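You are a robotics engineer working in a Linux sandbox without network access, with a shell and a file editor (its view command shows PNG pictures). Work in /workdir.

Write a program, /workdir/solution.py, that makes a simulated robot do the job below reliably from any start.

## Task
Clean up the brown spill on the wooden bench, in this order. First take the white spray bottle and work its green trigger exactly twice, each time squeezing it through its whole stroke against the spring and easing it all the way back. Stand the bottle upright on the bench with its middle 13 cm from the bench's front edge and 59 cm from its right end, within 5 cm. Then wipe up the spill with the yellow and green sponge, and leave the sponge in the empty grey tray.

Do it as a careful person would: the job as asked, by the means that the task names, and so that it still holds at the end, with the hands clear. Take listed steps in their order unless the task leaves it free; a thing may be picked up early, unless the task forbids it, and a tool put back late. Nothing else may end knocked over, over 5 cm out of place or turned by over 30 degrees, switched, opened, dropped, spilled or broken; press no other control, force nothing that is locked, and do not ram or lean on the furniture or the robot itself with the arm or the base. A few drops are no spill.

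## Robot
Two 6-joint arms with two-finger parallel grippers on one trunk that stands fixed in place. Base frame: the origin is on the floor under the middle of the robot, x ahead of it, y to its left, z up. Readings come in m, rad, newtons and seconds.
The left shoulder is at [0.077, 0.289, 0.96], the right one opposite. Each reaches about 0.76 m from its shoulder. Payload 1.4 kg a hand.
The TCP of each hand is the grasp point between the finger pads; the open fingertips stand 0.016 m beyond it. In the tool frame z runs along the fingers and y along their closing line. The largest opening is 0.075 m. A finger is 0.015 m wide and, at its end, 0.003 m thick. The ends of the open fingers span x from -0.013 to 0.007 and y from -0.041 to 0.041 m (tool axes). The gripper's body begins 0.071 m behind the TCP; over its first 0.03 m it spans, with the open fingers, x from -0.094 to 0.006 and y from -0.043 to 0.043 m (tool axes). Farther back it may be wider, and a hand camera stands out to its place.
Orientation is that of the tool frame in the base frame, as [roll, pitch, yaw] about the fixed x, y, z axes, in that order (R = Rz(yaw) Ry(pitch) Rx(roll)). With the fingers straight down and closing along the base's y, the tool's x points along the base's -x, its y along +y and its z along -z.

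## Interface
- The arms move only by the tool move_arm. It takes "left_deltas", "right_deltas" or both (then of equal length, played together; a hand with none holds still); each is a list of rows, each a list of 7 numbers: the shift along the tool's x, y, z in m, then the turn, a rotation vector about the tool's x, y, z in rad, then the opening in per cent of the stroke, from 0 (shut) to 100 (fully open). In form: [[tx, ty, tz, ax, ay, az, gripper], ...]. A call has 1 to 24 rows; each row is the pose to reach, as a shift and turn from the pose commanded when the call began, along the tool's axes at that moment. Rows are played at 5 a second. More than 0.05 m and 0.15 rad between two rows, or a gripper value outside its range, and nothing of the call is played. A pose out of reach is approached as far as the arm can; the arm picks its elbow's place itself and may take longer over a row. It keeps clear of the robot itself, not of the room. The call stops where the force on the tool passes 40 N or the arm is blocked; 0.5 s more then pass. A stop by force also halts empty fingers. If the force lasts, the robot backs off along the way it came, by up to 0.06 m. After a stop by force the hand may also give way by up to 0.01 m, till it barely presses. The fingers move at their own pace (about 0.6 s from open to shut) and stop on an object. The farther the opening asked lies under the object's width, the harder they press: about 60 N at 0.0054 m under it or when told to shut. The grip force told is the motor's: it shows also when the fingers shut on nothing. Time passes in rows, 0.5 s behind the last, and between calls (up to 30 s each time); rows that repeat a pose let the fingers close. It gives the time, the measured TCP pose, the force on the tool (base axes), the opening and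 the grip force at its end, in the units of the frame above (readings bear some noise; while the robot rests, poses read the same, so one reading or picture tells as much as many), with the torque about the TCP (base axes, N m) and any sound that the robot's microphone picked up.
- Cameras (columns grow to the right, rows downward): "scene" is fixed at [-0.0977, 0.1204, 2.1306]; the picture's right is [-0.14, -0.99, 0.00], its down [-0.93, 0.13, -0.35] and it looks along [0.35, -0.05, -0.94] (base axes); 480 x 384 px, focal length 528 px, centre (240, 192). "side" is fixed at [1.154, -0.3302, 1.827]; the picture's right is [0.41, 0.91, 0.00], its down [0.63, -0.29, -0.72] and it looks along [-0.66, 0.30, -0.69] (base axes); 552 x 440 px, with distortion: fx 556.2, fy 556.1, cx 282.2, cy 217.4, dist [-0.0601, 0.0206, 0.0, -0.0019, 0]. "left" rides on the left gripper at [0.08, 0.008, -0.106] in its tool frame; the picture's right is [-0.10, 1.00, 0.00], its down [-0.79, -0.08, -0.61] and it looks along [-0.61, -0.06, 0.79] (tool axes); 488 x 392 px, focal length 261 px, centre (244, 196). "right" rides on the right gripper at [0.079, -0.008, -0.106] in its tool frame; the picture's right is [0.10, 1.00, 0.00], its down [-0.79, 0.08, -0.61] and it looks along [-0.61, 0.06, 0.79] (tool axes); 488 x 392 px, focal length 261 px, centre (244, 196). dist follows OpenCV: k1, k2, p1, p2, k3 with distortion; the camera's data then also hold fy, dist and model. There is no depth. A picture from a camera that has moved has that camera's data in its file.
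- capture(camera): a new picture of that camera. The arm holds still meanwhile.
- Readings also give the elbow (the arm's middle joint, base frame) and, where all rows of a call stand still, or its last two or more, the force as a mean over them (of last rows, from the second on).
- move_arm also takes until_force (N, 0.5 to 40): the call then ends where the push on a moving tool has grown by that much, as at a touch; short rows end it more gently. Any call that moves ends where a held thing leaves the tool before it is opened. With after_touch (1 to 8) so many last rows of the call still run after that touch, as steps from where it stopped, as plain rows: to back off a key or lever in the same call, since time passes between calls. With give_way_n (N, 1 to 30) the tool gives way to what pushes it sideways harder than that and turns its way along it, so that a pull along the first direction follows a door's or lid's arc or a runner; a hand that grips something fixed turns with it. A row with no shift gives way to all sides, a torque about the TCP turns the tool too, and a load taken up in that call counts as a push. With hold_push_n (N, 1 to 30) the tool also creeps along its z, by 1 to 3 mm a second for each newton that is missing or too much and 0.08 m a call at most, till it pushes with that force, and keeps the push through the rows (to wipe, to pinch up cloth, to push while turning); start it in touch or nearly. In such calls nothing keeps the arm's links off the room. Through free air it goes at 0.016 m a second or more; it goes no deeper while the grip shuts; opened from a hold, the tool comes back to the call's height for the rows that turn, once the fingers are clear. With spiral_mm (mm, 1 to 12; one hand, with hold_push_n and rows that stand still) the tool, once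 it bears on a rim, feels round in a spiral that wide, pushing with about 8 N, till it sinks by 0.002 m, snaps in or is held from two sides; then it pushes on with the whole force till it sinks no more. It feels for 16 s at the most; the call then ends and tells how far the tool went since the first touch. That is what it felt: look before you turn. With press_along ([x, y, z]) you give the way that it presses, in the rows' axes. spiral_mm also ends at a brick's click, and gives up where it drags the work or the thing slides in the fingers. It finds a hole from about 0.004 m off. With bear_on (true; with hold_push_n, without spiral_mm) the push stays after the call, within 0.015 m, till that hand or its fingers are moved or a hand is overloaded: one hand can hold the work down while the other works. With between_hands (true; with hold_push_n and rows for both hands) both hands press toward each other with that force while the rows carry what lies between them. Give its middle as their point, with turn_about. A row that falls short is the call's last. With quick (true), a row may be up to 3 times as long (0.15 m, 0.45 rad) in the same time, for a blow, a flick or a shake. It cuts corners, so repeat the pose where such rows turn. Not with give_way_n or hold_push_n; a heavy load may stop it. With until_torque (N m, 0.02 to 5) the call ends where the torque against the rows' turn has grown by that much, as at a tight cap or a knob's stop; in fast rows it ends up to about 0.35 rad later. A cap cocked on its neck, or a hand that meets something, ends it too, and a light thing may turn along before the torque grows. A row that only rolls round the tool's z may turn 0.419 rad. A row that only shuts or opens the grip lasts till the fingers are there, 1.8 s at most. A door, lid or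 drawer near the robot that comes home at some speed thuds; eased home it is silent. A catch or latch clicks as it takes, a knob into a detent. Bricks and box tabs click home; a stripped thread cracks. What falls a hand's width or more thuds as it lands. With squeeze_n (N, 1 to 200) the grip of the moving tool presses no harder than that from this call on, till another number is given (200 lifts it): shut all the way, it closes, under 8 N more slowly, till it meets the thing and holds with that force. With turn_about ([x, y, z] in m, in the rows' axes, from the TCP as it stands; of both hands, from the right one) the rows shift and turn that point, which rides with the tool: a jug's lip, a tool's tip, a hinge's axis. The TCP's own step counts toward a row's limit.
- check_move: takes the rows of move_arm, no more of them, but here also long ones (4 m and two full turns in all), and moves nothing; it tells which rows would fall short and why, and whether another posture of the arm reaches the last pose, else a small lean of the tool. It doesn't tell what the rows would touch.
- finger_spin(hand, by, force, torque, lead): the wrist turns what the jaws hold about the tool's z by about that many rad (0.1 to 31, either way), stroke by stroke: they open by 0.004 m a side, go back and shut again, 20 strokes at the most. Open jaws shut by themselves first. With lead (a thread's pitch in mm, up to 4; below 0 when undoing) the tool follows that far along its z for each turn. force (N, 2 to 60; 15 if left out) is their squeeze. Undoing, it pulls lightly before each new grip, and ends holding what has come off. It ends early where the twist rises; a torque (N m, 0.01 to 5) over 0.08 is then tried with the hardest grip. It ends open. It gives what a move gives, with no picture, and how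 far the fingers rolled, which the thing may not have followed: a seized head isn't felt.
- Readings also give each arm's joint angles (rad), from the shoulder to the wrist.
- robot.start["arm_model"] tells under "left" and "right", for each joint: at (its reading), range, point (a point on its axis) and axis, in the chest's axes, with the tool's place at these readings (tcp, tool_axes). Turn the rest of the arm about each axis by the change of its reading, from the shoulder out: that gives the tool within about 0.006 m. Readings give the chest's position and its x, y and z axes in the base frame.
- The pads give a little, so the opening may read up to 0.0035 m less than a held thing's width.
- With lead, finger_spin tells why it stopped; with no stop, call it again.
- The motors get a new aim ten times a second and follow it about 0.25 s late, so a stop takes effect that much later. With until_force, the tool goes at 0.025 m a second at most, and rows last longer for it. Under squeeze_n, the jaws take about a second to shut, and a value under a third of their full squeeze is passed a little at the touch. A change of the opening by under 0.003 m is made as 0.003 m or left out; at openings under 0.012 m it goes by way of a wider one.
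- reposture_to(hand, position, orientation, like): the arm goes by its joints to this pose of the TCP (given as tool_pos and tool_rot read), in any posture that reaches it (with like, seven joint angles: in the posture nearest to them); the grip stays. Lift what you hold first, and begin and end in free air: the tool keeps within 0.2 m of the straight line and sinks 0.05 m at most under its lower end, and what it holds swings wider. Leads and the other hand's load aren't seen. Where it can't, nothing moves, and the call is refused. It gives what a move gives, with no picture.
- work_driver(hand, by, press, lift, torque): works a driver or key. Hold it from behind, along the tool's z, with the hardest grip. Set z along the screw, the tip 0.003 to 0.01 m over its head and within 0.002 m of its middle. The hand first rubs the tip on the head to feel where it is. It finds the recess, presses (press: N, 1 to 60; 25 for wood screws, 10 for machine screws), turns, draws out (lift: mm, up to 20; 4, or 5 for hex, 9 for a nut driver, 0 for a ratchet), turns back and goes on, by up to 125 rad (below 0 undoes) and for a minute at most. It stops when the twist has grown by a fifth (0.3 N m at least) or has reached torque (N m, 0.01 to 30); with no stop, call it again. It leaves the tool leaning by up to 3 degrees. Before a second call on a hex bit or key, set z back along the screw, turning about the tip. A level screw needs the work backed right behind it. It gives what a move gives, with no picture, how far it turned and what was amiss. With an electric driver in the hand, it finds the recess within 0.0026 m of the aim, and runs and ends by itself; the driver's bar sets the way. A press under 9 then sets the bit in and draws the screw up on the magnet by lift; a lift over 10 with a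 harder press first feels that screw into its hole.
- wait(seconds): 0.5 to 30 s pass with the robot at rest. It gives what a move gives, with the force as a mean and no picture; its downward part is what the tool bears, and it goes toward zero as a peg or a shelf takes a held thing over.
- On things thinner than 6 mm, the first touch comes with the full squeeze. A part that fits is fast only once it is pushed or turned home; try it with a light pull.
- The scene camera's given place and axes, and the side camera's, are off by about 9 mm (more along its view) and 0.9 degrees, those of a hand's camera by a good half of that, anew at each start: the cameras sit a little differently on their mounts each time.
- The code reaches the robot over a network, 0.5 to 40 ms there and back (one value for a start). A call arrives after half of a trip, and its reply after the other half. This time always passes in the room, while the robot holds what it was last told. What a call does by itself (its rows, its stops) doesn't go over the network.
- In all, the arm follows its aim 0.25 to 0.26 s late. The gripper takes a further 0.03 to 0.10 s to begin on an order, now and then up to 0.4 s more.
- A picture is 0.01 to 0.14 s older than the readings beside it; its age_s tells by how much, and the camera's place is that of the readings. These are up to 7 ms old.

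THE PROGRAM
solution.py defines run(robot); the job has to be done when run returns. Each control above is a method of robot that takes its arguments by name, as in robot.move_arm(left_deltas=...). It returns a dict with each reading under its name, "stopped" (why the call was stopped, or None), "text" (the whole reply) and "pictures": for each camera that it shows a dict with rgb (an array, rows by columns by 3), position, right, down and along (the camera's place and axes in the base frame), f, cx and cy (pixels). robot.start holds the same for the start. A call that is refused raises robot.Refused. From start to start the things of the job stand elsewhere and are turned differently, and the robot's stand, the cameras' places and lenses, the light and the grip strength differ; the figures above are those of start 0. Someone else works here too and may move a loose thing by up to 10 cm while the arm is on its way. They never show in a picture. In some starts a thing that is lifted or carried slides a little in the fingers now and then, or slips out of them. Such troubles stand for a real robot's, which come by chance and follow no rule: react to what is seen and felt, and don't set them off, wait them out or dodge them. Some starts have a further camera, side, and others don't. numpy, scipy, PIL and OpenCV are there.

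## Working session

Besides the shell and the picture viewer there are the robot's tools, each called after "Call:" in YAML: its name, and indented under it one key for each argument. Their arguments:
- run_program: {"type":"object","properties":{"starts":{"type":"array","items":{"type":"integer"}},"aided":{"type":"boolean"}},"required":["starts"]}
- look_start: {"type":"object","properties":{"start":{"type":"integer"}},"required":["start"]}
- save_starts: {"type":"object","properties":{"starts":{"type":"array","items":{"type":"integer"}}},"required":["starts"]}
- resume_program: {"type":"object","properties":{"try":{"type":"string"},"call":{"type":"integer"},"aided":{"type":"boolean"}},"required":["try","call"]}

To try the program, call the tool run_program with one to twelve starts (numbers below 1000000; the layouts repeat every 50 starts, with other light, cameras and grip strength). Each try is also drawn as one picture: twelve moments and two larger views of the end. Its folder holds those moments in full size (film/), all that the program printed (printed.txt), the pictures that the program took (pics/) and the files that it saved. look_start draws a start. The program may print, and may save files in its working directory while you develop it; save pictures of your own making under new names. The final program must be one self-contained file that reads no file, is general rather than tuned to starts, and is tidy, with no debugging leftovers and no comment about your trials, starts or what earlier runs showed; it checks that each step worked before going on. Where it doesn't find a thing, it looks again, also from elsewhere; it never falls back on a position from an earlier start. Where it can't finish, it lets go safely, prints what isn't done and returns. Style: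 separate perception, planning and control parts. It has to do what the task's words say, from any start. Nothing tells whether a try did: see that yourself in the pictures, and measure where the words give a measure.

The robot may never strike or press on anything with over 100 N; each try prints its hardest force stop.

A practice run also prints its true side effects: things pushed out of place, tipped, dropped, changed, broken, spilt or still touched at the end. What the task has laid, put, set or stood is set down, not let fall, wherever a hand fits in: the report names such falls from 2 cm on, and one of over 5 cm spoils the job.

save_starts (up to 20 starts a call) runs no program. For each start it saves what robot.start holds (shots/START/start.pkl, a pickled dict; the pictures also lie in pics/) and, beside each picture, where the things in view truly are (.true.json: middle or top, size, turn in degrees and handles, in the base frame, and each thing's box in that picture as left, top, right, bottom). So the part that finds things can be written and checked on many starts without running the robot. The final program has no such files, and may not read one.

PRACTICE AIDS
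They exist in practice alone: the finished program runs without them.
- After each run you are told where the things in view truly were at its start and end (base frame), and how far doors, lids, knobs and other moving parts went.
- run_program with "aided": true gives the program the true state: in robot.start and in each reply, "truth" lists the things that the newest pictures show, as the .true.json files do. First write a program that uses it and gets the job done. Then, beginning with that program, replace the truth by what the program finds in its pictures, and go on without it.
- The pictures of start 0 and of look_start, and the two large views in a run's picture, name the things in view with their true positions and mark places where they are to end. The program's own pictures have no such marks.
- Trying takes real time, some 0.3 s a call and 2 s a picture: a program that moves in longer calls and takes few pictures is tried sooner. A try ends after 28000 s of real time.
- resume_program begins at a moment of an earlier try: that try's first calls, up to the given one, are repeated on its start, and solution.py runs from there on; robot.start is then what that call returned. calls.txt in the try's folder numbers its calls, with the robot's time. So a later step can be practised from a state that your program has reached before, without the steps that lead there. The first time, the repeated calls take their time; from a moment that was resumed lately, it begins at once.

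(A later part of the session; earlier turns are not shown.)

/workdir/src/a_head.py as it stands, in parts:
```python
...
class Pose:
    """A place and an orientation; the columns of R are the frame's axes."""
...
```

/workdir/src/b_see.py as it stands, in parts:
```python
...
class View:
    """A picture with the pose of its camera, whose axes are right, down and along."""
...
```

```bash
cd /workdir && cat src/e_job.py
```

```text
# ======================================================================================
# The job
# ======================================================================================

PARKED = {"left": Pose.tool((0.28, 0.27, 1.06), 0, rad(70)),
          "right": Pose.tool((0.28, -0.50, 1.06), 0, rad(70))}
ATTEMPTS = 8


def park(hand):
    hand.move(PARKED[hand.name], opening=MAX_OPENING)


def persist(step, let_go):
    """Do a step; after a setback let go of everything and begin the step anew."""
    for attempt in range(ATTEMPTS):
        try:
            if attempt:
                let_go()
            return step()
        except Setback as setback:
            print(f"Setback: {setback}.")
    raise Trouble("there were too many setbacks")


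# ---- The survey ----


def measure_corner(hand):
    """The bench's front right corner, from a far and a close look that agree.

    Each look counts most for the edge that it sees lengthwise.
    """
    far_lookouts = [Pose.tool((x, y, 1.05), rad(heading), rad(dip)) for x, y, heading, dip in (
        (0.36, -0.58, -60, 62), (0.40, -0.62, -75, 55), (0.30, -0.45, -45, 60),
        (0.42, -0.40, -65, 70), (0.25, -0.65, -30, 55))]
    for far in far_lookouts:
        hand.move(far)
        rough = find_corner(hand.look(calibrate=True), (0.4, -0.85), (0.25, 0.35))
        if rough is None:
            continue
        for close in itertools.islice(corner_lookouts(hand.arm, rough), 2):
            hand.move(close)
            corner = find_corner(hand.look(calibrate=True), rough + (0.02, 0.02, 0), (0.13, 0.13))
            if corner is not None and norm(corner - rough) < 0.06:
                hand.move(far)
                return corner + (rough - corner) * (0.75, 0.25, 0)
    raise Trouble("the bench's front right corner was not found")


def survey(left, right):
    """Find the bench's edges and the spill."""
    for hand in (left, right):
        hand.move(Pose.tool((0.9 * hand.aim.p[0], hand.aim.p[1], 1.06), 0, rad(70)))
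    front, right_end, _ = measure_corner(right)

    def spill_in(view):
        patches, _ = find_stain(view, (front + 0.12, 0.05), (0.1, 0.3))
        return patches[0] if patches and len(patches[0]) > 300 else None

    places = [on_bench((front + 0.13, y)) for y in (0.08, -0.02, 0.2)]
    stain = left.search(spill_lookouts(left.arm, places), spill_in, "the spill")
    park(left)
    left.look(calibrate=True)
    return Site(front, right_end, stain)


# ---- The bottle ----

GOAL_TOLERANCE = 0.02


def close_in(hand, grip, bottle, standoffs, detect=track_bottle):
    """Approach a grip; at each distance look and correct until the hand is in line."""
    for standoff in standoffs:
        for _ in range(3):
            ready = standing_off(hand.arm, grip.on(bottle), standoff)
            hand.reach(ready, speed=0.12, opening=grip.opening)
            seen = detect(hand.look(), bottle)
            if seen is None:
                raise Setback("the bottle is not where it was")
            shift, swing = grip.on(bottle).gap(grip.on(seen.pose))
            bottle, detect = seen.pose, track_bottle
            if shift < standoff / 4 and swing < rad(12):
                break
        else:
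            raise Setback("the hand does not get in line with the bottle")
    hand.reach(grip.on(bottle), speed=0.08)


def draw_back(hand):
    """Take the open fingers away from the bottle, as far as the arm has room."""
    distances = STANDOFF * np.array([1.0, 0.7, 0.4, 0.0])
    hand.move(standing_off(hand.arm, hand.aim, *distances), speed=0.1, load=0.0)


class BottleWork:
    """The right hand holds and moves the bottle; the left hand works its trigger."""

    def __init__(self, left, right, site):
        self.pincher, self.holder, self.site = left, right, site
        self.spraying = site.spraying(right.arm)
        self.planner = TurnPlanner(right.arm, self.spraying.p)
        self.grip = None            # while the right hand is at the bottle
        self.grip_height = None     # over the bench, while it holds the bottle
        self.pinching = False       # while the left hand is at the bottle
        self.strokes = 0
        self.failures = collections.Counter()       # of each grip, since one last took hold

    @property
    def promising_grips(self):
        return [grip for grip in GRIPS if self.failures[grip] < 2]

    def spray(self):
        """Take the bottle, aim it at the spill and make the strokes that are still due."""
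        if self.strokes < STROKES:
            self.take_for_spraying()
            self.carry_to(self.spraying)
            self.close_in_on_trigger()
            while self.strokes < STROKES:
                self.stroke()
            self.leave_trigger()

    def stand_at_goal(self):
        """Set the bottle down at its place, and move it again until it is seen to stand there."""
        arm, stand = self.holder.arm, None
        for _ in range(4):
            if self.grip:
                stand = easiest_stand(arm, self.grip, self.site.goal)
                self.carry_to(stand)
                self.release()
            bottle = self.locate(stand)
            if norm(on_bench(bottle.apply(BOTTLE_MIDDLE)) - self.site.goal) < GOAL_TOLERANCE:
                return park(self.holder)
            self.take(safest_grip(arm, bottle, self.promising_grips), bottle)
        raise Trouble("the bottle does not stay at its place")

    def let_go(self):
        """Leave the bottle standing where it is, from any state."""
        if self.pinching:
            self.leave_trigger()
        if self.grip:
            self.release()

    def locate(self, guess=None):
        """The standing bottle, confirmed by a close look."""
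        hand = self.holder
        for attempt in range(6):
            if guess is None:
                guess = hand.search(bottle_lookouts(hand.arm, self.site), find_bottle,
                                    "the standing bottle").pose
            close_ups = list(itertools.islice(bottle_close_ups(hand.arm, guess), 1 + attempt // 2))
            if not close_ups:
                raise Trouble("the bottle is out of reach")
            hand.move(close_ups[-1])
            seen = find_bottle(hand.look(calibrate=True))
            if seen is None:
                guess = None
                continue
            distance = norm(seen.pose.apply(COLLAR) - guess.apply(COLLAR))
            if distance < 0.045 and abs(wrap(seen.pose.heading - guess.heading)) < rad(20):
                return seen.pose
            guess = seen.pose
        raise Trouble("the bottle could not be seen clearly")

    def take_for_spraying(self):
        """Get hold of the bottle's head from behind, standing it down turned where need be."""
        stand = None
        for _ in range(5):
            bottle = self.locate(stand)
            grip, stand = self.planner.next_step(bottle, self.promising_grips)
            self.take(grip, bottle)
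            if stand is None:
                return
            if norm((stand.p - bottle.p)[:2]) < 0.015:
                self.turn_to(stand.heading)
            else:
                self.carry_to(stand)
            self.release()
        raise Trouble("the bottle could not be turned to the hand")

    def take(self, grip, bottle):
        hand = self.holder
        self.failures[grip] += 1
        hand.move(raised(hand.arm, standing_off(hand.arm, grip.on(bottle), STANDOFF), OVER_BOTTLE))
        self.grip = grip
        close_in(hand, grip, bottle, (STANDOFF, 0.035))
        hand.set_opening(grip.width + 0.012)
        hand.set_opening(0.0, step=0.004)
        self.grip_height = hand.pose.p[2] - BENCH_Z
        self.check_hold()
        self.failures.clear()
        hand.move(hand.aim, speed=0.08, load=0.5 * pause_in_carry(hand.arm, hand.aim)[1])

    def check_hold(self):
        if abs(self.holder.width - self.grip.width) > 0.005:
            raise Setback("the bottle is not held properly")

    def at_grip_height(self, tool):
        return Pose(on_bench(tool.p, self.grip_height), tool.R)

    def hop(self, tool):
        """Lift the bottle, carry it a short way and let it sink to a pause, all in one call."""
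        hand, lift = self.holder, CARRY_HEIGHT * UP
        hand.travel([(self.at_grip_height(hand.aim).shifted(lift), BOTTLE_WEIGHT, 5),
                     (tool.shifted(lift), BOTTLE_WEIGHT, 14),
                     (*pause_in_carry(hand.arm, tool), 5)])
        self.check_hold()

    def carry_to(self, stand):
        hand = self.holder
        start, goal = self.at_grip_height(hand.aim), self.at_grip_height(self.grip.on(stand))
        distance, angle = start.gap(goal)
        shares = np.linspace(0, 1, int((distance + 0.3 * angle) / 0.33) + 2)[1:-1]
        for tool in within_reach(hand.arm, [start.towards(goal, share) for share in shares]):
            self.hop(tool)
        self.hop(goal)
        error = goal.p - self.at_grip_height(hand.pose).p
        if norm(error) > 0.012:
            self.hop(goal.shifted(error))

    def turn_to(self, heading):
        """Turn the bottle on its foot."""
        foot = (self.holder.aim @ self.grip.tool.inverse()).p
        tool = self.grip.on(Pose.upright(foot, heading))
        self.holder.move(self.at_grip_height(tool), speed=0.1)
        self.check_hold()

    def release(self):
        """Lower the bottle onto the bench if the fingers hold it, open them and draw back."""
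        hand = self.holder
        if self.grip_height and hand.width > EMPTY:
            down = self.at_grip_height(Pose(hand.pose.p, hand.aim.R))
            hand.move(down, speed=0.05, load=0.6 * hand.load)
            hand.move(down.shifted(-0.002 * UP), speed=0.06, load=0.0)
        self.grip_height = None
        hand.set_opening(self.grip.opening, step=0.005)
        draw_back(hand)
        hand.rise_to(OVER_BOTTLE, opening=MAX_OPENING)
        self.grip = None

    def close_in_on_trigger(self):
        bottle = self.holder.pose @ self.grip.tool.inverse()
        ready = standing_off(self.pincher.arm, PINCH.on(bottle), 0.085)
        self.pincher.move(aside(self.pincher.arm, ready))
        self.pinching = True
        close_in(self.pincher, PINCH, bottle, (0.085, 0.05, 0.025), catch_bottle)

    def stroke(self):
        """Squeeze the trigger until it clicks at the end of its stroke, and ease it back."""
        hand = self.pincher
        self.check_hold()
        hand.set_opening(0.072)
        try:
            hand.set_opening(0.042, step=0.003, squeeze_n=30)
        finally:
            clicked = hand.link.heard("click")
            self.strokes += clicked
        hand.set_opening(0.072, step=0.003)
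        if not clicked:
            raise Setback("the trigger did not reach the end of its stroke")
        if hand.width < 0.069:
            raise Setback("the trigger is not free")

    def leave_trigger(self):
        hand = self.pincher
        hand.set_opening(MAX_OPENING, step=0.003)
        draw_back(hand)
        self.pinching = False
        hand.move(aside(hand.arm, hand.aim))
        park(hand)


# ---- The sponge ----

HOVER = 0.025
OVER_RIM = 0.06


class SpongeWork:
    """The left hand wipes with the sponge and lays it in the tray; the right hand looks on."""

    def __init__(self, left, right, site):
        self.hand, self.watcher, self.site = left, right, site
        self.tray = None
        self.engaged = False        # while the hand is low at the sponge
        self.bench_error = 0.0      # how much higher than it is the hand sees the bench

    @property
    def holding(self):
        return self.hand.opening == 0 and self.hand.width > EMPTY

    def wipe(self):
        """Wipe until no stain is seen any more."""
        if not self.holding:
            self.take()
        stain = self.site.stain
        for _ in range(4):
            self.scrub(stain)
            stain = self.remaining_stain()
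            if stain is None:
                return
        raise Trouble("some of the spill does not come off")

    def put_away(self):
        """Lay the sponge in the tray and see that it lies there."""
        if not self.holding:
            self.take()
        self.carry_over_tray()
        self.set_down(place_in_tray(self.hand.arm, self.tray))
        self.withdraw()
        sponge = self.locate(find_sponge, "the sponge", self.tray.p)
        tray = track_tray(self.hand.look(), self.tray)
        if tray is None or not lies_in_tray(sponge, tray.pose):
            raise Setback("the sponge does not lie in the tray")
        park(self.hand)

    def let_go(self):
        """Leave the sponge lying beside the spill, or where it has slipped to."""
        if self.holding:
            place = beside_spill(self.hand.arm, self.site)
            self.hand.rise_to(SPONGE_GRIP[2] + HOVER, load=0.0)
            self.hand.move(Pose(on_bench(place.p, self.hand.aim.p[2] - BENCH_Z),
                                self.tool_for(place).R), speed=0.15)
            self.set_down(place)
        if self.engaged:
            self.withdraw()

    def locate(self, find, what, guess):
        """A thing that lies on the bench, confirmed by a second and closer look."""
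        hand = self.hand

        def detect(view):
            return find(view, self.site.front)

        for _ in range(3):
            rough = hand.search(bench_lookouts(hand.arm, self.site, guess[1]), detect, what).pose
            for pose in itertools.islice(close_ups(hand.arm, rough.p), 2):
                hand.move(pose)
                seen = detect(hand.look())
                if seen and norm(seen.pose.p - rough.p) < 0.05:
                    return seen.pose
        raise Trouble(f"{what} could not be seen clearly")

    def tool_for(self, sponge, load=0.0):
        tool = sponge_tool(self.hand.arm, sponge.shifted(self.bench_error * UP), load)
        if tool is None:
            raise Trouble("the left hand cannot take the sponge to its place")
        return tool

    def take(self):
        """Look for the tray while the hand is still empty, then pick up the sponge."""
        hand = self.hand
        tray = self.locate(find_tray, "the tray", self.site.spill + (0, 0.33, 0))
        self.tray = Pose.upright(on_bench(tray.p), tray.heading)
        sponge = self.locate(find_sponge, "the sponge", self.site.spill + (0, 0.2, 0))
        self.engaged, self.bench_error = True, 0.0
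        for standoff in (0.08, 0.04):
            tool = self.tool_for(sponge_to_hand(hand.arm, sponge))
            hand.reach(tool.backed(standoff), tolerance=0.003, speed=0.15)
            seen = track_sponge(hand.look(), sponge)
            if seen is None or norm(seen.pose.p - sponge.p) > standoff / 3:
                raise Setback("the sponge is not where it was")
            sponge = seen.pose
        hand.reach(self.tool_for(sponge_to_hand(hand.arm, sponge)), tolerance=0.003, speed=0.08)
        hand.set_opening(0.0, squeeze_n=SPONGE_SQUEEZE)
        self.bench_error = np.clip(hand.pose.p[2] - SPONGE_GRIP[2] - BENCH_Z, -0.012, 0.012)
        hand.move(hand.aim.shifted(HOVER * UP), speed=0.1)
        self.check_hold()

    def check_hold(self):
        if not self.holding:
            raise Setback("the sponge is not in the hand")

    def scrub(self, stain):
        hand = self.hand
        path = [self.tool_for(pose, -WIPING_PUSH) for pose in wiping_path(hand.arm, stain)]
        hand.move(path[0].shifted(HOVER * UP), speed=0.15)
        hand.move(path[0], speed=0.08, load=-WIPING_PUSH)
        for tool in path[1:]:
            hand.move(tool, speed=0.14)
        hand.move(hand.aim.shifted(HOVER * UP), speed=0.1, load=0.0)
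        hand.move(self.tool_for(beside_spill(hand.arm, self.site)).shifted(HOVER * UP), speed=0.15)
        self.check_hold()

    def remaining_stain(self):
        """The points of the spill that the right hand's camera still sees, or None."""
        def inspect(view):
            patches, share_seen = find_stain(view, self.site.spill, (0.06, 0.07))
            return patches if share_seen > 0.9 else None

        lookouts = spill_lookouts(self.watcher.arm, [self.site.spill - (0, 0.04, 0)])
        patches = self.watcher.search(lookouts, inspect, "a clear view of the spill")
        park(self.watcher)
        return np.vstack(patches) if patches else None

    def carry_over_tray(self):
        """Carry the sponge low, lift it over the rim and correct by a look at the tray."""
        hand = self.hand
        above = self.tool_for(place_in_tray(hand.arm, self.tray)).shifted(OVER_RIM * UP)
        start = hand.aim
        share = max(1 - 0.16 / norm(above.p - start.p), 0.0)
        halfway = start.towards(above, share)
        hand.move(Pose(np.append(halfway.p[:2], above.p[2]), halfway.R), speed=0.15)
        hand.reach(above, tolerance=0.003, speed=0.15)
        seen = track_tray(hand.look(), self.tray)
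        if seen is None:
            raise Setback("the tray is not where it was")
        self.tray = Pose.upright(on_bench(seen.pose.p), seen.pose.heading)
        above = self.tool_for(place_in_tray(hand.arm, self.tray)).shifted(OVER_RIM * UP)
        hand.reach(above, tolerance=0.003, speed=0.1)
        self.check_hold()

    def set_down(self, sponge):
        tool = self.tool_for(sponge)
        self.hand.move(tool, speed=0.06)
        self.hand.move(tool, speed=0.06, load=-1.0)

    def withdraw(self):
        hand = self.hand
        hand.set_opening(MAX_OPENING, step=0.006)
        hand.link.call("wait", seconds=1.0)
        hand.rise_to(0.1, speed=0.08, load=0.0)
        hand.rise_to(0.18)
        self.engaged = False


def run(robot):
    left, right = Link(robot).hands
    undone = ["spraying twice", "standing the bottle at its place", "wiping up the spill",
              "leaving the sponge in the tray"]
    work = None
    try:
        site = persist(lambda: survey(left, right), lambda: None)
        bottle, sponge = BottleWork(left, right, site), SpongeWork(left, right, site)
        for work, step in ((bottle, bottle.spray), (bottle, bottle.stand_at_goal),
                           (sponge, sponge.wipe), (sponge, sponge.put_away)):
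            persist(step, work.let_go)
            undone.pop(0)
        print("The job is done.")
    except Trouble as trouble:
        print(f"Giving up: {trouble}. Not done: {', '.join(undone)}.")
        for _ in range(3 if work else 0):
            with contextlib.suppress(Trouble):
                return work.let_go()
```

Call:
run_program:
  starts: [20,11,21,27,6,5,0,25,29,31,33,46]
  aided: true

```text
start 20: the program ran to its end; ended at 303 s after 161 calls; force stops 0; side effects: none; picture: runs/026_start20/film.png
truly, at the start (base frame, m): spray bottle trigger middle [0.394, -0.078, 0.945], turned to -0.0 degrees (shut 0.0, open 20.0); spray bottle middle [0.426, -0.096, 0.855], turned -30.0 degrees; bench front strip top [0.45, 0.1, 0.72], turned -90.0 degrees; sponge middle [0.482, 0.171, 0.736]; fittings tray middle [0.482, 0.412, 0.742], turned 101.0 degrees
truly, at the end (base frame, m): spray bottle trigger middle [0.467, -0.219, 0.945], turned to -0.0 degrees (shut 0.0, open 20.0); spray bottle middle [0.431, -0.213, 0.855], turned 170.0 degrees; bench front strip top [0.45, 0.1, 0.72], turned -90.0 degrees; sponge middle [0.491, 0.413, 0.74]; fittings tray middle [0.482, 0.412, 0.742], turned 101.0 degrees
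truly, parts that move: spray bottle trigger turns from 0 (shut) to 20 (open) degrees: -0 at the start, -0 to 20 on the way, -0 at the end; screwdriver reverse button slides from 0 (shut) to 3 (open) mm: -0 at the start, -0 to -0 on the way, -0 at the end; screwdriver forward button slides from 0 (shut) to 3 (open) mm: -0 at the start, -0 to -0 on the way, -0 at the end; screwdriver bit holder turns from 0 (shut) to 360 (open) degrees: 0 at the start, 0 to 0 on the way, 0 at the end
The job is done.

start 11: the program ran to its end; ended at 296 s after 148 calls; force stops 0; side effects: none; picture: runs/026_start11/film.png
truly, at the start (base frame, m): spray bottle trigger middle [0.565, -0.208, 0.945], turned to -0.0 degrees (shut 0.0, open 20.0); spray bottle middle [0.528, -0.206, 0.855], turned 177.0 degrees; bench front strip top [0.5, 0.0, 0.72], turned -90.0 degrees; sponge middle [0.451, 0.126, 0.736]; fittings tray middle [0.579, 0.27, 0.742], turned 10.0 degrees
truly, at the end (base frame, m): spray bottle trigger middle [0.525, -0.314, 0.945], turned to -0.0 degrees (shut 0.0, open 20.0); spray bottle middle [0.489, -0.308, 0.855], turned 171.0 degrees; bench front strip top [0.5, 0.0, 0.72], turned -90.0 degrees; sponge middle [0.565, 0.273, 0.74]; fittings tray middle [0.569, 0.271, 0.742], turned 13.0 degrees
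truly, parts that move: spray bottle trigger turns from 0 (shut) to 20 (open) degrees: -0 at the start, -0 to 20 on the way, -0 at the end; screwdriver reverse button slides from 0 (shut) to 3 (open) mm: -0 at the start, -0 to -0 on the way, -0 at the end; screwdriver forward button slides from 0 (shut) to 3 (open) mm: -0 at the start, -0 to -0 on the way, -0 at the end; screwdriver bit holder turns from 0 (shut) to 360 (open) degrees: 0 at the start, 0 to 0 on the way, 0 at the end
The job is done.

start 21: the program ran to its end; ended at 278 s after 148 calls; force stops 0; side effects: none; picture: runs/026_start21/film.png
truly, at the start (base frame, m): spray bottle trigger middle [0.535, -0.171, 0.945], turned to -0.0 degrees (shut 0.0, open 20.0); spray bottle middle [0.5, -0.183, 0.855], turned -160.0 degrees; bench front strip top [0.5, 0.0, 0.72], turned -90.0 degrees; sponge middle [0.565, 0.078, 0.736]; fittings tray middle [0.514, 0.271, 0.742], turned -18.0 degrees
truly, at the end (base frame, m): spray bottle trigger middle [0.519, -0.317, 0.945], turned to -0.0 degrees (shut 0.0, open 20.0); spray bottle middle [0.484, -0.305, 0.855], turned 161.0 degrees; bench front strip top [0.5, 0.0, 0.72], turned -90.0 degrees; sponge middle [0.516, 0.275, 0.74]; fittings tray middle [0.514, 0.271, 0.742], turned -18.0 degrees
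truly, parts that move: spray bottle trigger turns from 0 (shut) to 20 (open) degrees: -0 at the start, -0 to 20 on the way, -0 at the end; screwdriver reverse button slides from 0 (shut) to 3 (open) mm: -0 at the start, -0 to -0 on the way, -0 at the end; screwdriver forward button slides from 0 (shut) to 3 (open) mm: -0 at the start, -0 to -0 on the way, -0 at the end; screwdriver bit holder turns from 0 (shut) to 360 (open) degrees: 0 at the start, 0 to 0 on the way, 0 at the end
   #STOP 65
Setback: stopped in row 21 (right hand): the held thing left the tool.
The job is done.

start 27: the program ran to its end; ended at 230 s after 121 calls; force stops 0; side effects: none; picture: runs/026_start27/film.png
truly, at the start (base frame, m): spray bottle trigger middle [0.525, -0.134, 0.945], turned to -0.0 degrees (shut 0.0, open 20.0); spray bottle middle [0.494, -0.114, 0.855], turned 147.0 degrees; bench front strip top [0.5, 0.05, 0.72], turned -90.0 degrees; sponge middle [0.543, 0.146, 0.736]; fittings tray middle [0.468, 0.328, 0.742], turned -165.0 degrees
truly, at the end (base frame, m): spray bottle trigger middle [0.519, -0.264, 0.945], turned to -0.0 degrees (shut 0.0, open 20.0); spray bottle middle [0.483, -0.257, 0.855], turned 170.0 degrees; bench front strip top [0.5, 0.05, 0.72], turned -90.0 degrees; sponge middle [0.472, 0.329, 0.74]; fittings tray middle [0.474, 0.33, 0.742], turned -165.0 degrees
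truly, parts that move: spray bottle trigger turns from 0 (shut) to 20 (open) degrees: -0 at the start, -0 to 20 on the way, -0 at the end; screwdriver reverse button slides from 0 (shut) to 3 (open) mm: -0 at the start, -0 to -0 on the way, -0 at the end; screwdriver forward button slides from 0 (shut) to 3 (open) mm: -0 at the start, -0 to -0 on the way, -0 at the end; screwdriver bit holder turns from 0 (shut) to 360 (open) degrees: 0 at the start, 0 to 0 on the way, 0 at the end
The job is done.

start 6: the program ran to its end; ended at 282 s after 145 calls; force stops 0; side effects: none; picture: runs/026_start6/film.png
truly, at the start (base frame, m): spray bottle trigger middle [0.509, -0.151, 0.945], turned to -0.0 degrees (shut 0.0, open 20.0); spray bottle middle [0.507, -0.115, 0.855], turned 93.0 degrees; bench front strip top [0.55, 0.05, 0.72], turned -90.0 degrees; sponge middle [0.563, 0.111, 0.736]; fittings tray middle [0.615, 0.383, 0.742], turned -31.0 degrees
truly, at the end (base frame, m): spray bottle trigger middle [0.571, -0.258, 0.945], turned to -0.0 degrees (shut 0.0, open 20.0); spray bottle middle [0.535, -0.258, 0.855], turned 180.0 degrees; bench front strip top [0.55, 0.05, 0.72], turned -90.0 degrees; sponge middle [0.613, 0.387, 0.74]; fittings tray middle [0.613, 0.383, 0.742], turned -31.0 degrees
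truly, parts that move: spray bottle trigger turns from 0 (shut) to 20 (open) degrees: -0 at the start, -0 to 20 on the way, -0 at the end; screwdriver reverse button slides from 0 (shut) to 3 (open) mm: -0 at the start, -0 to -0 on the way, -0 at the end; screwdriver forward button slides from 0 (shut) to 3 (open) mm: -0 at the start, -0 to -0 on the way, -0 at the end; screwdriver bit holder turns from 0 (shut) to 360 (open) degrees: 0 at the start, 0 to 0 on the way, 0 at the end
The job is done.

start 5: the program ran to its end; ended at 320 s after 168 calls; force stops 0; side effects: none; picture: runs/026_start5/film.png
truly, at the start (base frame, m): spray bottle trigger middle [0.58, -0.123, 0.945], turned to -0.0 degrees (shut 0.0, open 20.0); spray bottle middle [0.616, -0.12, 0.855], turned 5.0 degrees; bench front strip top [0.55, 0.1, 0.72], turned -90.0 degrees; sponge middle [0.517, 0.186, 0.736]; fittings tray middle [0.498, 0.448, 0.742], turned 153.0 degrees
truly, at the end (base frame, m): spray bottle trigger middle [0.576, -0.205, 0.945], turned to -0.0 degrees (shut 0.0, open 20.0); spray bottle middle [0.54, -0.211, 0.855], turned -170.0 degrees; bench front strip top [0.55, 0.1, 0.72], turned -90.0 degrees; sponge middle [0.496, 0.454, 0.74]; fittings tray middle [0.495, 0.448, 0.742], turned 153.0 degrees
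truly, parts that move: spray bottle trigger turns from 0 (shut) to 20 (open) degrees: -0 at the start, -0 to 20 on the way, -0 at the end; screwdriver reverse button slides from 0 (shut) to 3 (open) mm: -0 at the start, -0 to -0 on the way, -0 at the end; screwdriver forward button slides from 0 (shut) to 3 (open) mm: -0 at the start, -0 to -0 on the way, -0 at the end; screwdriver bit holder turns from 0 (shut) to 360 (open) degrees: 0 at the start, 0 to 0 on the way, 0 at the end
The job is done.

start 0: the program ran to its end; ended at 272 s after 144 calls; force stops 0; side effects: none; picture: runs/026_start0/film.png
truly, at the start (base frame, m): spray bottle trigger middle [0.394, -0.169, 0.945], turned to -0.0 degrees (shut 0.0, open 20.0); spray bottle middle [0.403, -0.133, 0.855], turned 75.0 degrees; bench front strip top [0.45, 0.05, 0.72], turned -90.0 degrees; sponge middle [0.386, 0.132, 0.736]; fittings tray middle [0.397, 0.394, 0.742], turned -121.0 degrees
truly, at the end (base frame, m): spray bottle trigger middle [0.461, -0.268, 0.945], turned to -0.0 degrees (shut 0.0, open 20.0); spray bottle middle [0.426, -0.256, 0.855], turned 161.0 degrees; bench front strip top [0.45, 0.05, 0.72], turned -90.0 degrees; sponge middle [0.399, 0.394, 0.74]; fittings tray middle [0.397, 0.394, 0.742], turned -121.0 degrees
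truly, parts that move: spray bottle trigger turns from 0 (shut) to 20 (open) degrees: -0 at the start, -0 to 20 on the way, -0 at the end; screwdriver reverse button slides from 0 (shut) to 3 (open) mm: -0 at the start, -0 to -0 on the way, -0 at the end; screwdriver forward button slides from 0 (shut) to 3 (open) mm: -0 at the start, -0 to -0 on the way, -0 at the end; screwdriver bit holder turns from 0 (shut) to 360 (open) degrees: 0 at the start, 0 to 0 on the way, 0 at the end
The job is done.

start 25: the program ran to its end; ended at 265 s after 137 calls; force stops 0; side effects: none; picture: runs/026_start25/film.png
truly, at the start (base frame, m): spray bottle trigger middle [0.571, -0.155, 0.945], turned to -0.0 degrees (shut 0.0, open 20.0); spray bottle middle [0.58, -0.191, 0.855], turned -75.0 degrees; bench front strip top [0.55, 0.0, 0.72], turned -90.0 degrees; sponge middle [0.551, 0.094, 0.736]; fittings tray middle [0.574, 0.363, 0.742], turned -88.0 degrees
truly, at the end (base frame, m): spray bottle trigger middle [0.576, -0.322, 0.945], turned to -0.0 degrees (shut 0.0, open 20.0); spray bottle middle [0.54, -0.316, 0.855], turned 171.0 degrees; bench front strip top [0.55, 0.0, 0.72], turned -90.0 degrees; sponge middle [0.58, 0.364, 0.74]; fittings tray middle [0.574, 0.363, 0.742], turned -88.0 degrees
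truly, parts that move: spray bottle trigger turns from 0 (shut) to 20 (open) degrees: -0 at the start, -0 to 20 on the way, -0 at the end; screwdriver reverse button slides from 0 (shut) to 3 (open) mm: -0 at the start, -0 to -0 on the way, -0 at the end; screwdriver forward button slides from 0 (shut) to 3 (open) mm: -0 at the start, -0 to -0 on the way, -0 at the end; screwdriver bit holder turns from 0 (shut) to 360 (open) degrees: 0 at the start, 0 to 0 on the way, 0 at the end
The job is done.

start 29: the program ran to its end; ended at 330 s after 173 calls; force stops 0; side effects: none; picture: runs/026_start29/film.png
truly, at the start (base frame, m): spray bottle trigger middle [0.581, -0.05, 0.945], turned to -0.0 degrees (shut 0.0, open 20.0); spray bottle middle [0.617, -0.057, 0.855], turned -12.0 degrees; bench front strip top [0.55, 0.1, 0.72], turned -90.0 degrees; sponge middle [0.482, 0.192, 0.736]; fittings tray middle [0.521, 0.382, 0.742], turned 142.0 degrees
truly, at the end (base frame, m): spray bottle trigger middle [0.575, -0.2, 0.945], turned to -0.0 degrees (shut 0.0, open 20.0); spray bottle middle [0.539, -0.206, 0.855], turned -169.0 degrees; bench front strip top [0.55, 0.1, 0.72], turned -90.0 degrees; sponge middle [0.52, 0.385, 0.74]; fittings tray middle [0.52, 0.382, 0.742], turned 142.0 degrees
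truly, parts that move: spray bottle trigger turns from 0 (shut) to 20 (open) degrees: -0 at the start, -0 to 20 on the way, -0 at the end; screwdriver reverse button slides from 0 (shut) to 3 (open) mm: -0 at the start, -0 to -0 on the way, -0 at the end; screwdriver forward button slides from 0 (shut) to 3 (open) mm: -0 at the start, -0 to -0 on the way, -0 at the end; screwdriver bit holder turns from 0 (shut) to 360 (open) degrees: 0 at the start, 0 to 0 on the way, 0 at the end
The job is done.

start 31: the program ran to its end; ended at 322 s after 162 calls; force stops 0; side effects: none; picture: runs/026_start31/film.png
truly, at the start (base frame, m): spray bottle trigger middle [0.461, -0.121, 0.945], turned to -0.0 degrees (shut 0.0, open 20.0); spray bottle middle [0.487, -0.096, 0.855], turned 44.0 degrees; bench front strip top [0.5, 0.1, 0.72], turned -90.0 degrees; sponge middle [0.419, 0.3, 0.736]; fittings tray middle [0.573, 0.37, 0.742], turned 145.0 degrees
truly, at the end (base frame, m): spray bottle trigger middle [0.522, -0.208, 0.945], turned to -0.0 degrees (shut 0.0, open 20.0); spray bottle middle [0.486, -0.208, 0.855], turned -179.0 degrees; bench front strip top [0.5, 0.1, 0.72], turned -90.0 degrees; sponge middle [0.59, 0.369, 0.74]; fittings tray middle [0.573, 0.37, 0.742], turned 145.0 degrees
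truly, parts that move: spray bottle trigger turns from 0 (shut) to 20 (open) degrees: -0 at the start, -0 to 20 on the way, -0 at the end; screwdriver reverse button slides from 0 (shut) to 3 (open) mm: -0 at the start, -0 to -0 on the way, -0 at the end; screwdriver forward button slides from 0 (shut) to 3 (open) mm: -0 at the start, -0 to -0 on the way, -0 at the end; screwdriver bit holder turns from 0 (shut) to 360 (open) degrees: 0 at the start, 0 to 0 on the way, 0 at the end
The job is done.

start 33: the program ran to its end; ended at 347 s after 188 calls; force stops 0; side effects: none; picture: runs/026_start33/film.png
truly, at the start (base frame, m): spray bottle trigger middle [0.482, -0.214, 0.945], turned to -0.0 degrees (shut 0.0, open 20.0); spray bottle middle [0.517, -0.202, 0.855], turned 20.0 degrees; bench front strip top [0.45, 0.0, 0.72], turned -90.0 degrees; sponge middle [0.489, 0.067, 0.736]; fittings tray middle [0.44, 0.261, 0.742], turned 71.0 degrees; screwdriver battery middle [0.671, 0.26, 0.741], turned 8.0 degrees
truly, at the end (base frame, m): spray bottle trigger middle [0.476, -0.311, 0.945], turned to -0.0 degrees (shut 0.0, open 20.0); spray bottle middle [0.442, -0.299, 0.855], turned 161.0 degrees; bench front strip top [0.45, 0.0, 0.72], turned -90.0 degrees; sponge middle [0.446, 0.259, 0.74]; fittings tray middle [0.44, 0.261, 0.742], turned 71.0 degrees
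truly, parts that move: spray bottle trigger turns from 0 (shut) to 20 (open) degrees: -0 at the start, -0 to 20 on the way, -0 at the end; screwdriver reverse button slides from 0 (shut) to 3 (open) mm: -0 at the start, -0 to -0 on the way, -0 at the end; screwdriver forward button slides from 0 (shut) to 3 (open) mm: -0 at the start, -0 to -0 on the way, -0 at the end; screwdriver bit holder turns from 0 (shut) to 360 (open) degrees: 0 at the start, 0 to 0 on the way, 0 at the end
   #STOP 72
Setback: stopped in row 20 (right hand): the held thing left the tool.
The job is done.

start 46: the program ran to its end; ended at 272 s after 143 calls; force stops 0; side effects: none; picture: runs/026_start46/film.png
truly, at the start (base frame, m): spray bottle trigger middle [0.365, -0.098, 0.945], turned to -0.0 degrees (shut 0.0, open 20.0); spray bottle middle [0.4, -0.111, 0.855], turned -21.0 degrees; bench front strip top [0.45, 0.05, 0.72], turned -90.0 degrees; sponge middle [0.44, 0.131, 0.736]; fittings tray middle [0.447, 0.396, 0.742], turned 151.0 degrees
truly, at the end (base frame, m): spray bottle trigger middle [0.477, -0.259, 0.945], turned to -0.0 degrees (shut 0.0, open 20.0); spray bottle middle [0.441, -0.253, 0.855], turned 171.0 degrees; bench front strip top [0.45, 0.05, 0.72], turned -90.0 degrees; sponge middle [0.446, 0.401, 0.74]; fittings tray middle [0.446, 0.396, 0.742], turned 151.0 degrees
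truly, parts that move: spray bottle trigger turns from 0 (shut) to 20 (open) degrees: -0 at the start, -0 to 20 on the way, -0 at the end; screwdriver reverse button slides from 0 (shut) to 3 (open) mm: -0 at the start, -0 to -0 on the way, -0 at the end; screwdriver forward button slides from 0 (shut) to 3 (open) mm: -0 at the start, -0 to -0 on the way, -0 at the end; screwdriver bit holder turns from 0 (shut) to 360 (open) degrees: 0 at the start, 0 to 0 on the way, 0 at the end
The job is done.
```

```bash
cd /workdir && cat t17.py; cat t19.py; cat t16.py; ls runs/026_start20 runs/026_start20/film
```

```text
from lib import *
def unview(v):
    V=View({'rgb':v[3],'f':v[5],'cx':v[6][0]+.5,'cy':v[6][1]+.5},Pose(v[1],v[2])); V.clear=v[4].astype(np.float32); return V
ims=[]
for run in sys.argv[1:]:
    notes=pickle.load(open(run+'/notes.pkl','rb'))
    fs=[(i,a,o) for i,n,a,o in notes if n=='find_stain']
    if len(fs)<2: continue
    c=fs[0][2][0][0].mean(0); col=[]
    for i,a,o in (fs[0],fs[-1]):
        V=unview(a[0]); T=TopView(V,c,(0.08,0.08),cell=0.001)
        col.append(T.sample(V.rgb)[::-1,::-1,::-1].astype(np.uint8))
    w=T.sample(V.warmth)[::-1,::-1]; w=np.clip(128+(w-np.median(w))*600,0,255).astype(np.uint8); col.append(np.dstack([w]*3))
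    im=np.vstack(col).copy(); cv2.putText(im,f'{run[14:]} n={len(fs)}',(3,14),0,0.5,(0,0,0),1); ims.append(im)
n=8
while len(ims)%n: ims.append(ims[0]*0)
cv2.imwrite('v/a.png',np.vstack([np.hstack(ims[i:i+n]) for i in range(0,len(ims),n)]))
import pickle,glob,sys,numpy as np
for run in sys.argv[1:]:
    try: log=pickle.load(open(run+'/log.pkl','rb'))
    except Exception: continue
    last={}; held=False
    for i,(n,k,r) in enumerate(log):
        if 'left_finger_force' in r:
            now=r['left_finger_force']>1 or r['right_finger_force']>1
        for t in r.get('truth') or []:
            if t['name'] in ('spray bottle','sponge','fittings tray'):
                c=np.array(t['centre'])
                if t['name'] in last and np.linalg.norm(c-last[t['name']][1])>0.015 and not any(x[2].get('left_finger_force',0)>1 or x[2].get('right_finger_force',0)>1 for x in log[last[t['name']][0]:i+1]):
                    print(run,last[t['name']][0],i,t['name'],last[t['name']][1],c)
                last[t['name']]=(i,c)
from lib import *
for run in sys.argv[1:]:
    notes=pickle.load(open(run+'/notes.pkl','rb')); log=pickle.load(open(run+'/log.pkl','rb'))
    be=None
    for n,k,r in log:
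        for t in r.get('truth') or []:
            if t['name']=='bench front strip': be=np.array(t.get('top') or t.get('centre'))
    cs=[o for i,n,a,o in notes if n=='find_corner' and o is not None]
    true_c=np.array([be[0]-0.13,be[1]-0.89,0.72]); goal=np.array([be[0],be[1]-0.3])
    i,o=[(i,o) for i,n,a,o in notes if n=='find_bottle' and o is not None][-1]
    P=Pose(o[1],o[2]); tb=None
    for n,k,r in log[:i+1]:
        for t in r.get('truth') or []:
            if t['name']=='spray bottle': tb=np.array(t['centre'])
    used=cs[-1]+(cs[-2]-cs[-1])/3
    print(run[5:],'corner far/close',np.round(1000*(cs[-2]-true_c)[:2]),np.round(1000*(cs[-1]-true_c)[:2]),'true-goal',np.round(1000*(tb[:2]-goal)),'true-aimed',np.round(1000*(tb[:2]-goal-(used-true_c)[:2])),'seen-true',np.round(1000*(P.apply(BOTTLE_MIDDLE)-tb)),'head',np.round(1000*(P.apply((0.005,0,0.228))-tb)[:2]))
runs/026_start20:
calls.txt
film
film.png
log.pkl
notes.pkl
pics
printed.txt
solution.py

runs/026_start20/film:
00_0s.png
01_23s.png
02_46s.png
03_69s.png
04_87s.png
05_104s.png
06_126s.png
07_155s.png
08_185s.png
09_225s.png
10_271s.png
11_303s.png
```

```bash
cd /workdir && python t17.py runs/026_* && python t19.py runs/026_* && python t16.py runs/026_*
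```

```text
026_start0 corner far/close [-2. -6.] [-2. -6.] true-goal [-24.  -6.] true-aimed [-22.  -0.] seen-true [14.  1. -5.] head [12.  2.]
026_start11 corner far/close [ 2. -8.] [ 0. -4.] true-goal [-11.  -8.] true-aimed [-12.  -3.] seen-true [10.  1. -2.] head [9. 3.]
026_start20 corner far/close [ -4. -16.] [-15. -10.] true-goal [-19. -13.] true-aimed [-8. -1.] seen-true [12.  3.  0.] head [10.  4.]
026_start21 corner far/close [ -4. -12.] [-4. -6.] true-goal [-16.  -5.] true-aimed [-12.   3.] seen-true [ 9. -3. -2.] head [ 9. -0.]
026_start25 corner far/close [ -2. -40.] [-30. -10.] true-goal [-10. -16.] true-aimed [11.  4.] seen-true [ 9. -5. -3.] head [ 8. -3.]
026_start27 corner far/close [ 0. -8.] [ -6. -10.] true-goal [-17.  -7.] true-aimed [-13.   2.] seen-true [11. -1. -2.] head [10.  1.]
026_start29 corner far/close [  7. -11.] [ 9. -5.] true-goal [-11.  -6.] true-aimed [-19.   1.] seen-true [ 9. -0. -1.] head [9. 2.]
026_start31 corner far/close [-3. -4.] [-3. -8.] true-goal [-14.  -8.] true-aimed [-11.  -1.] seen-true [ 9. -0. -2.] head [8. 2.]
026_start33 corner far/close [2. 4.] [18. -6.] true-goal [-8.  1.] true-aimed [-21.   4.] seen-true [10.  2. -6.] head [11.  4.]
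026_start46 corner far/close [2. 0.] [10. -6.] true-goal [-9. -3.] true-aimed [-16.   1.] seen-true [ 8.  1. -4.] head [9. 3.]
026_start5 corner far/close [-1. -9.] [-11.  -9.] true-goal [-10. -11.] true-aimed [-2. -2.] seen-true [13.  5. -7.] head [10.  6.]
026_start6 corner far/close [ 2. -4.] [ 0. -8.] true-goal [-15.  -8.] true-aimed [-16.  -1.] seen-true [ 6.  4. -5.] head [6. 6.]
```

View /workdir/v/a.png

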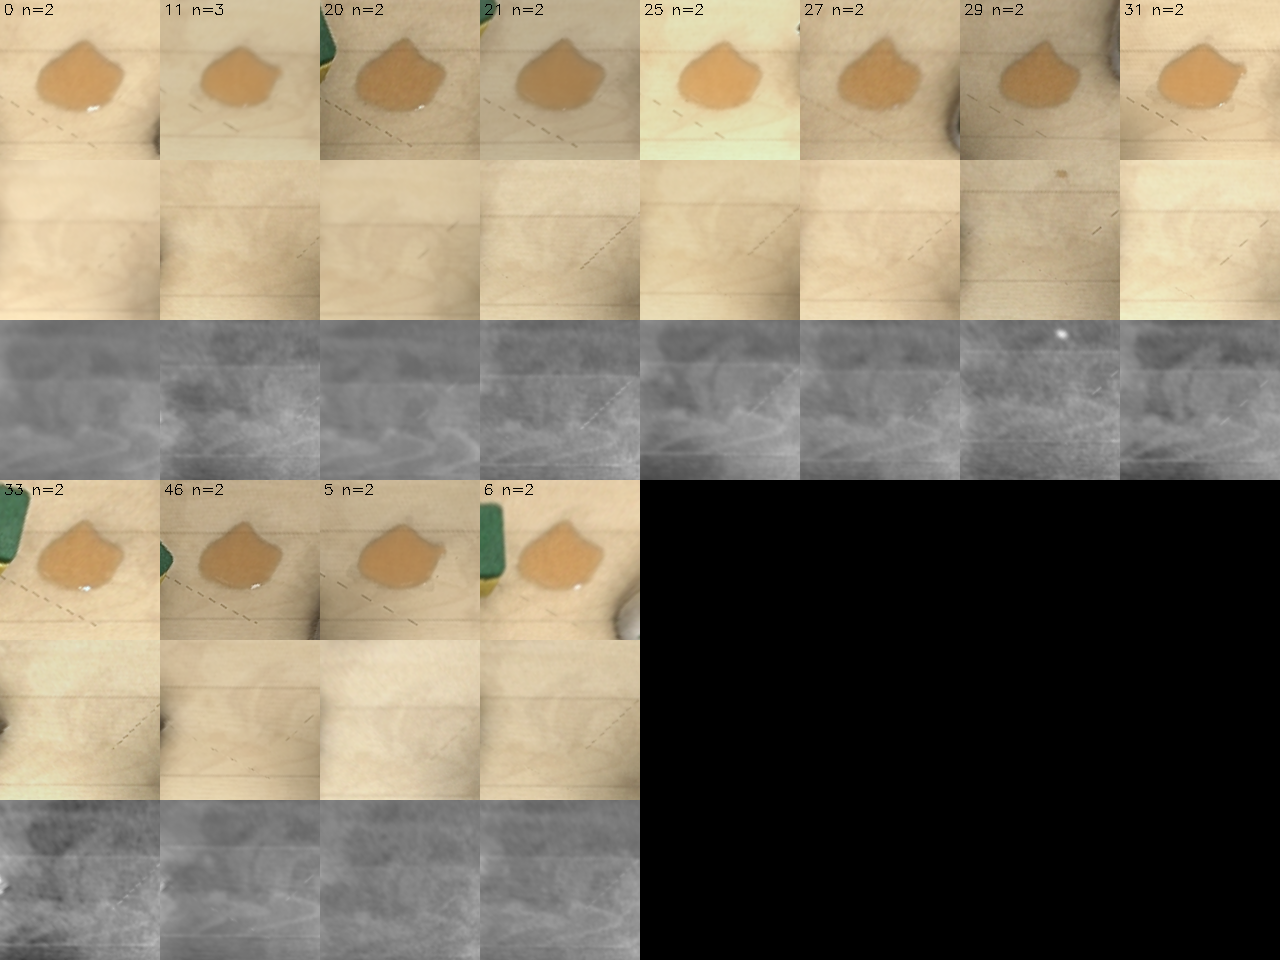

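View /workdir/runs/026_start21/film.png

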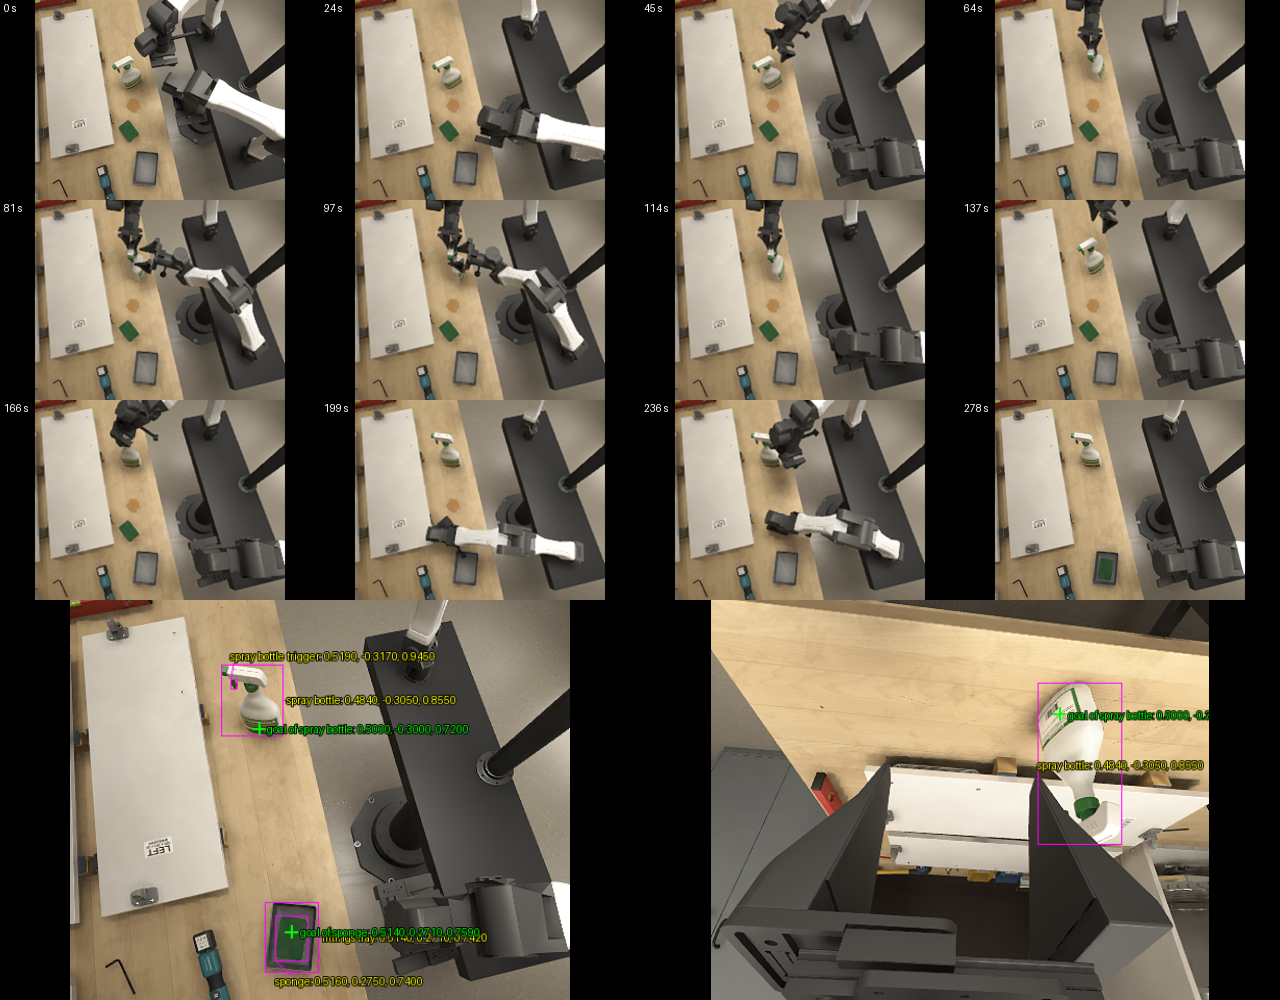

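```bash
cd /workdir && cat > t21.py <<'EOF'
from lib import *
def unview(v):
    V=View({'rgb':v[3],'f':v[5],'cx':v[6][0]+.5,'cy':v[6][1]+.5},Pose(v[1],v[2])); V.clear=v[4].astype(np.float32); return V
run=sys.argv[1]
notes=pickle.load(open(run+'/notes.pkl','rb'))
fs=[(i,a,o) for i,n,a,o in notes if n=='find_stain']
ims=[cv2.resize(a[0][3][...,::-1],None,fx=1.4,fy=1.4) for i,a,o in fs]
cv2.imwrite('v/a.png',np.hstack(ims))
print([(i,a[1],a[2],[ (len(p),p.mean(0)) for p in o[0]],o[1]) for i,a,o in fs])
EOF
python t21.py runs/026_start29; cat lib.py
```

```text
[(9, [np.float64(0.5470839066462573), 0.05], [0.1, 0.3], [(849, array([0.5571, 0.0573, 0.72  ]))], 0.8518666666666667), (155, array([0.5571, 0.0573, 0.72  ]), [0.06, 0.07], [], 1.0)]
import pickle,glob,time,sys,os
src=''.join(open('/workdir/src/'+f).read() for f in ['a_head.py','b_see.py','c_plan.py','d_ctl.py'])
exec(compile(src,'all_src','exec'))
np.set_printoptions(suppress=True,precision=4,linewidth=200)
def tool_of(rd,h):
    return Pose(np.array(rd[h+'_tool_pos']),Rotation.from_euler('xyz',rd[h+'_tool_rot']).as_matrix())
TW=[]
def views(run):
    """yield (index, hand, view, truth-dict, tool)"""
    log=pickle.load(open(run+'/log.pkl','rb')); st=log[0][2]; rd=st
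    cams={h:HandCamera(st['pictures'][h],tool_of(st,h)) for h in ('left','right')}
    for h in cams: cams[h].calibrate(st['pictures'][h],tool_of(st,h))
    truth={}
    for n,k,r in log:
        for t in r.get('truth') or []: truth.setdefault(t['name'],t)
    out=[]
    for i,(n,k,r) in enumerate(log):
        if 'left_tool_pos' in r: rd=r
        for t in r.get('truth') or []: truth[t['name']]=t
        if n=='capture' and k['camera'] in cams:
            h=k['camera']; pic=r['pictures'][h]
            if rd[h+'_gripper_width']>0.074 and rd[h+'_tool_pos'][2]>0.97: cams[h].calibrate(pic,tool_of(rd,h))
            tool=tool_of(rd,h)@cams[h].twist; TW.append((h,np.round(np.degrees(turn_vector(cams[h].twist.R)),1)))
            out.append((i,h,cams[h].view(pic,tool,rd[h+'_gripper_width']),dict(truth),tool))
    return out
def true_bottle(t):
    b=t['spray bottle']; hd=rad(b['yaw']+180)
    return Pose.upright(np.array(b['centre'])-0.005*along(hd)-[0,0,0.135],hd)
def true_sponge(t):
    c=np.array(t['sponge']['corners']); d=c[1]-c[0]
    if norm(d[:2])<0.075: d=c[2]-c[1]
    return Pose.upright(on_bench(t['sponge']['centre']),heading_of(d))
def true_tray(t):
    b=t['fittings tray']; return Pose.upright(on_bench(b['centre']),rad(b['yaw']+90))
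def overlay(view,shape,pose,img=None,col=(0,0,255)):
    if img is None: img=np.clip(view.rgb[...,::-1],0,255).astype(np.uint8).copy()
    for part in shape.parts.far_to_near(pose.inverse().apply(view.pose.p)):
        px=view.project(pose.apply(part.corners))
        hull=cv2.convexHull(np.round(np.clip(px,-5000,5000)*16).astype(np.int32))
        cv2.polylines(img,[hull],True,col if part.coloured else (255,0,0),1,cv2.LINE_AA,4)
    return img
```

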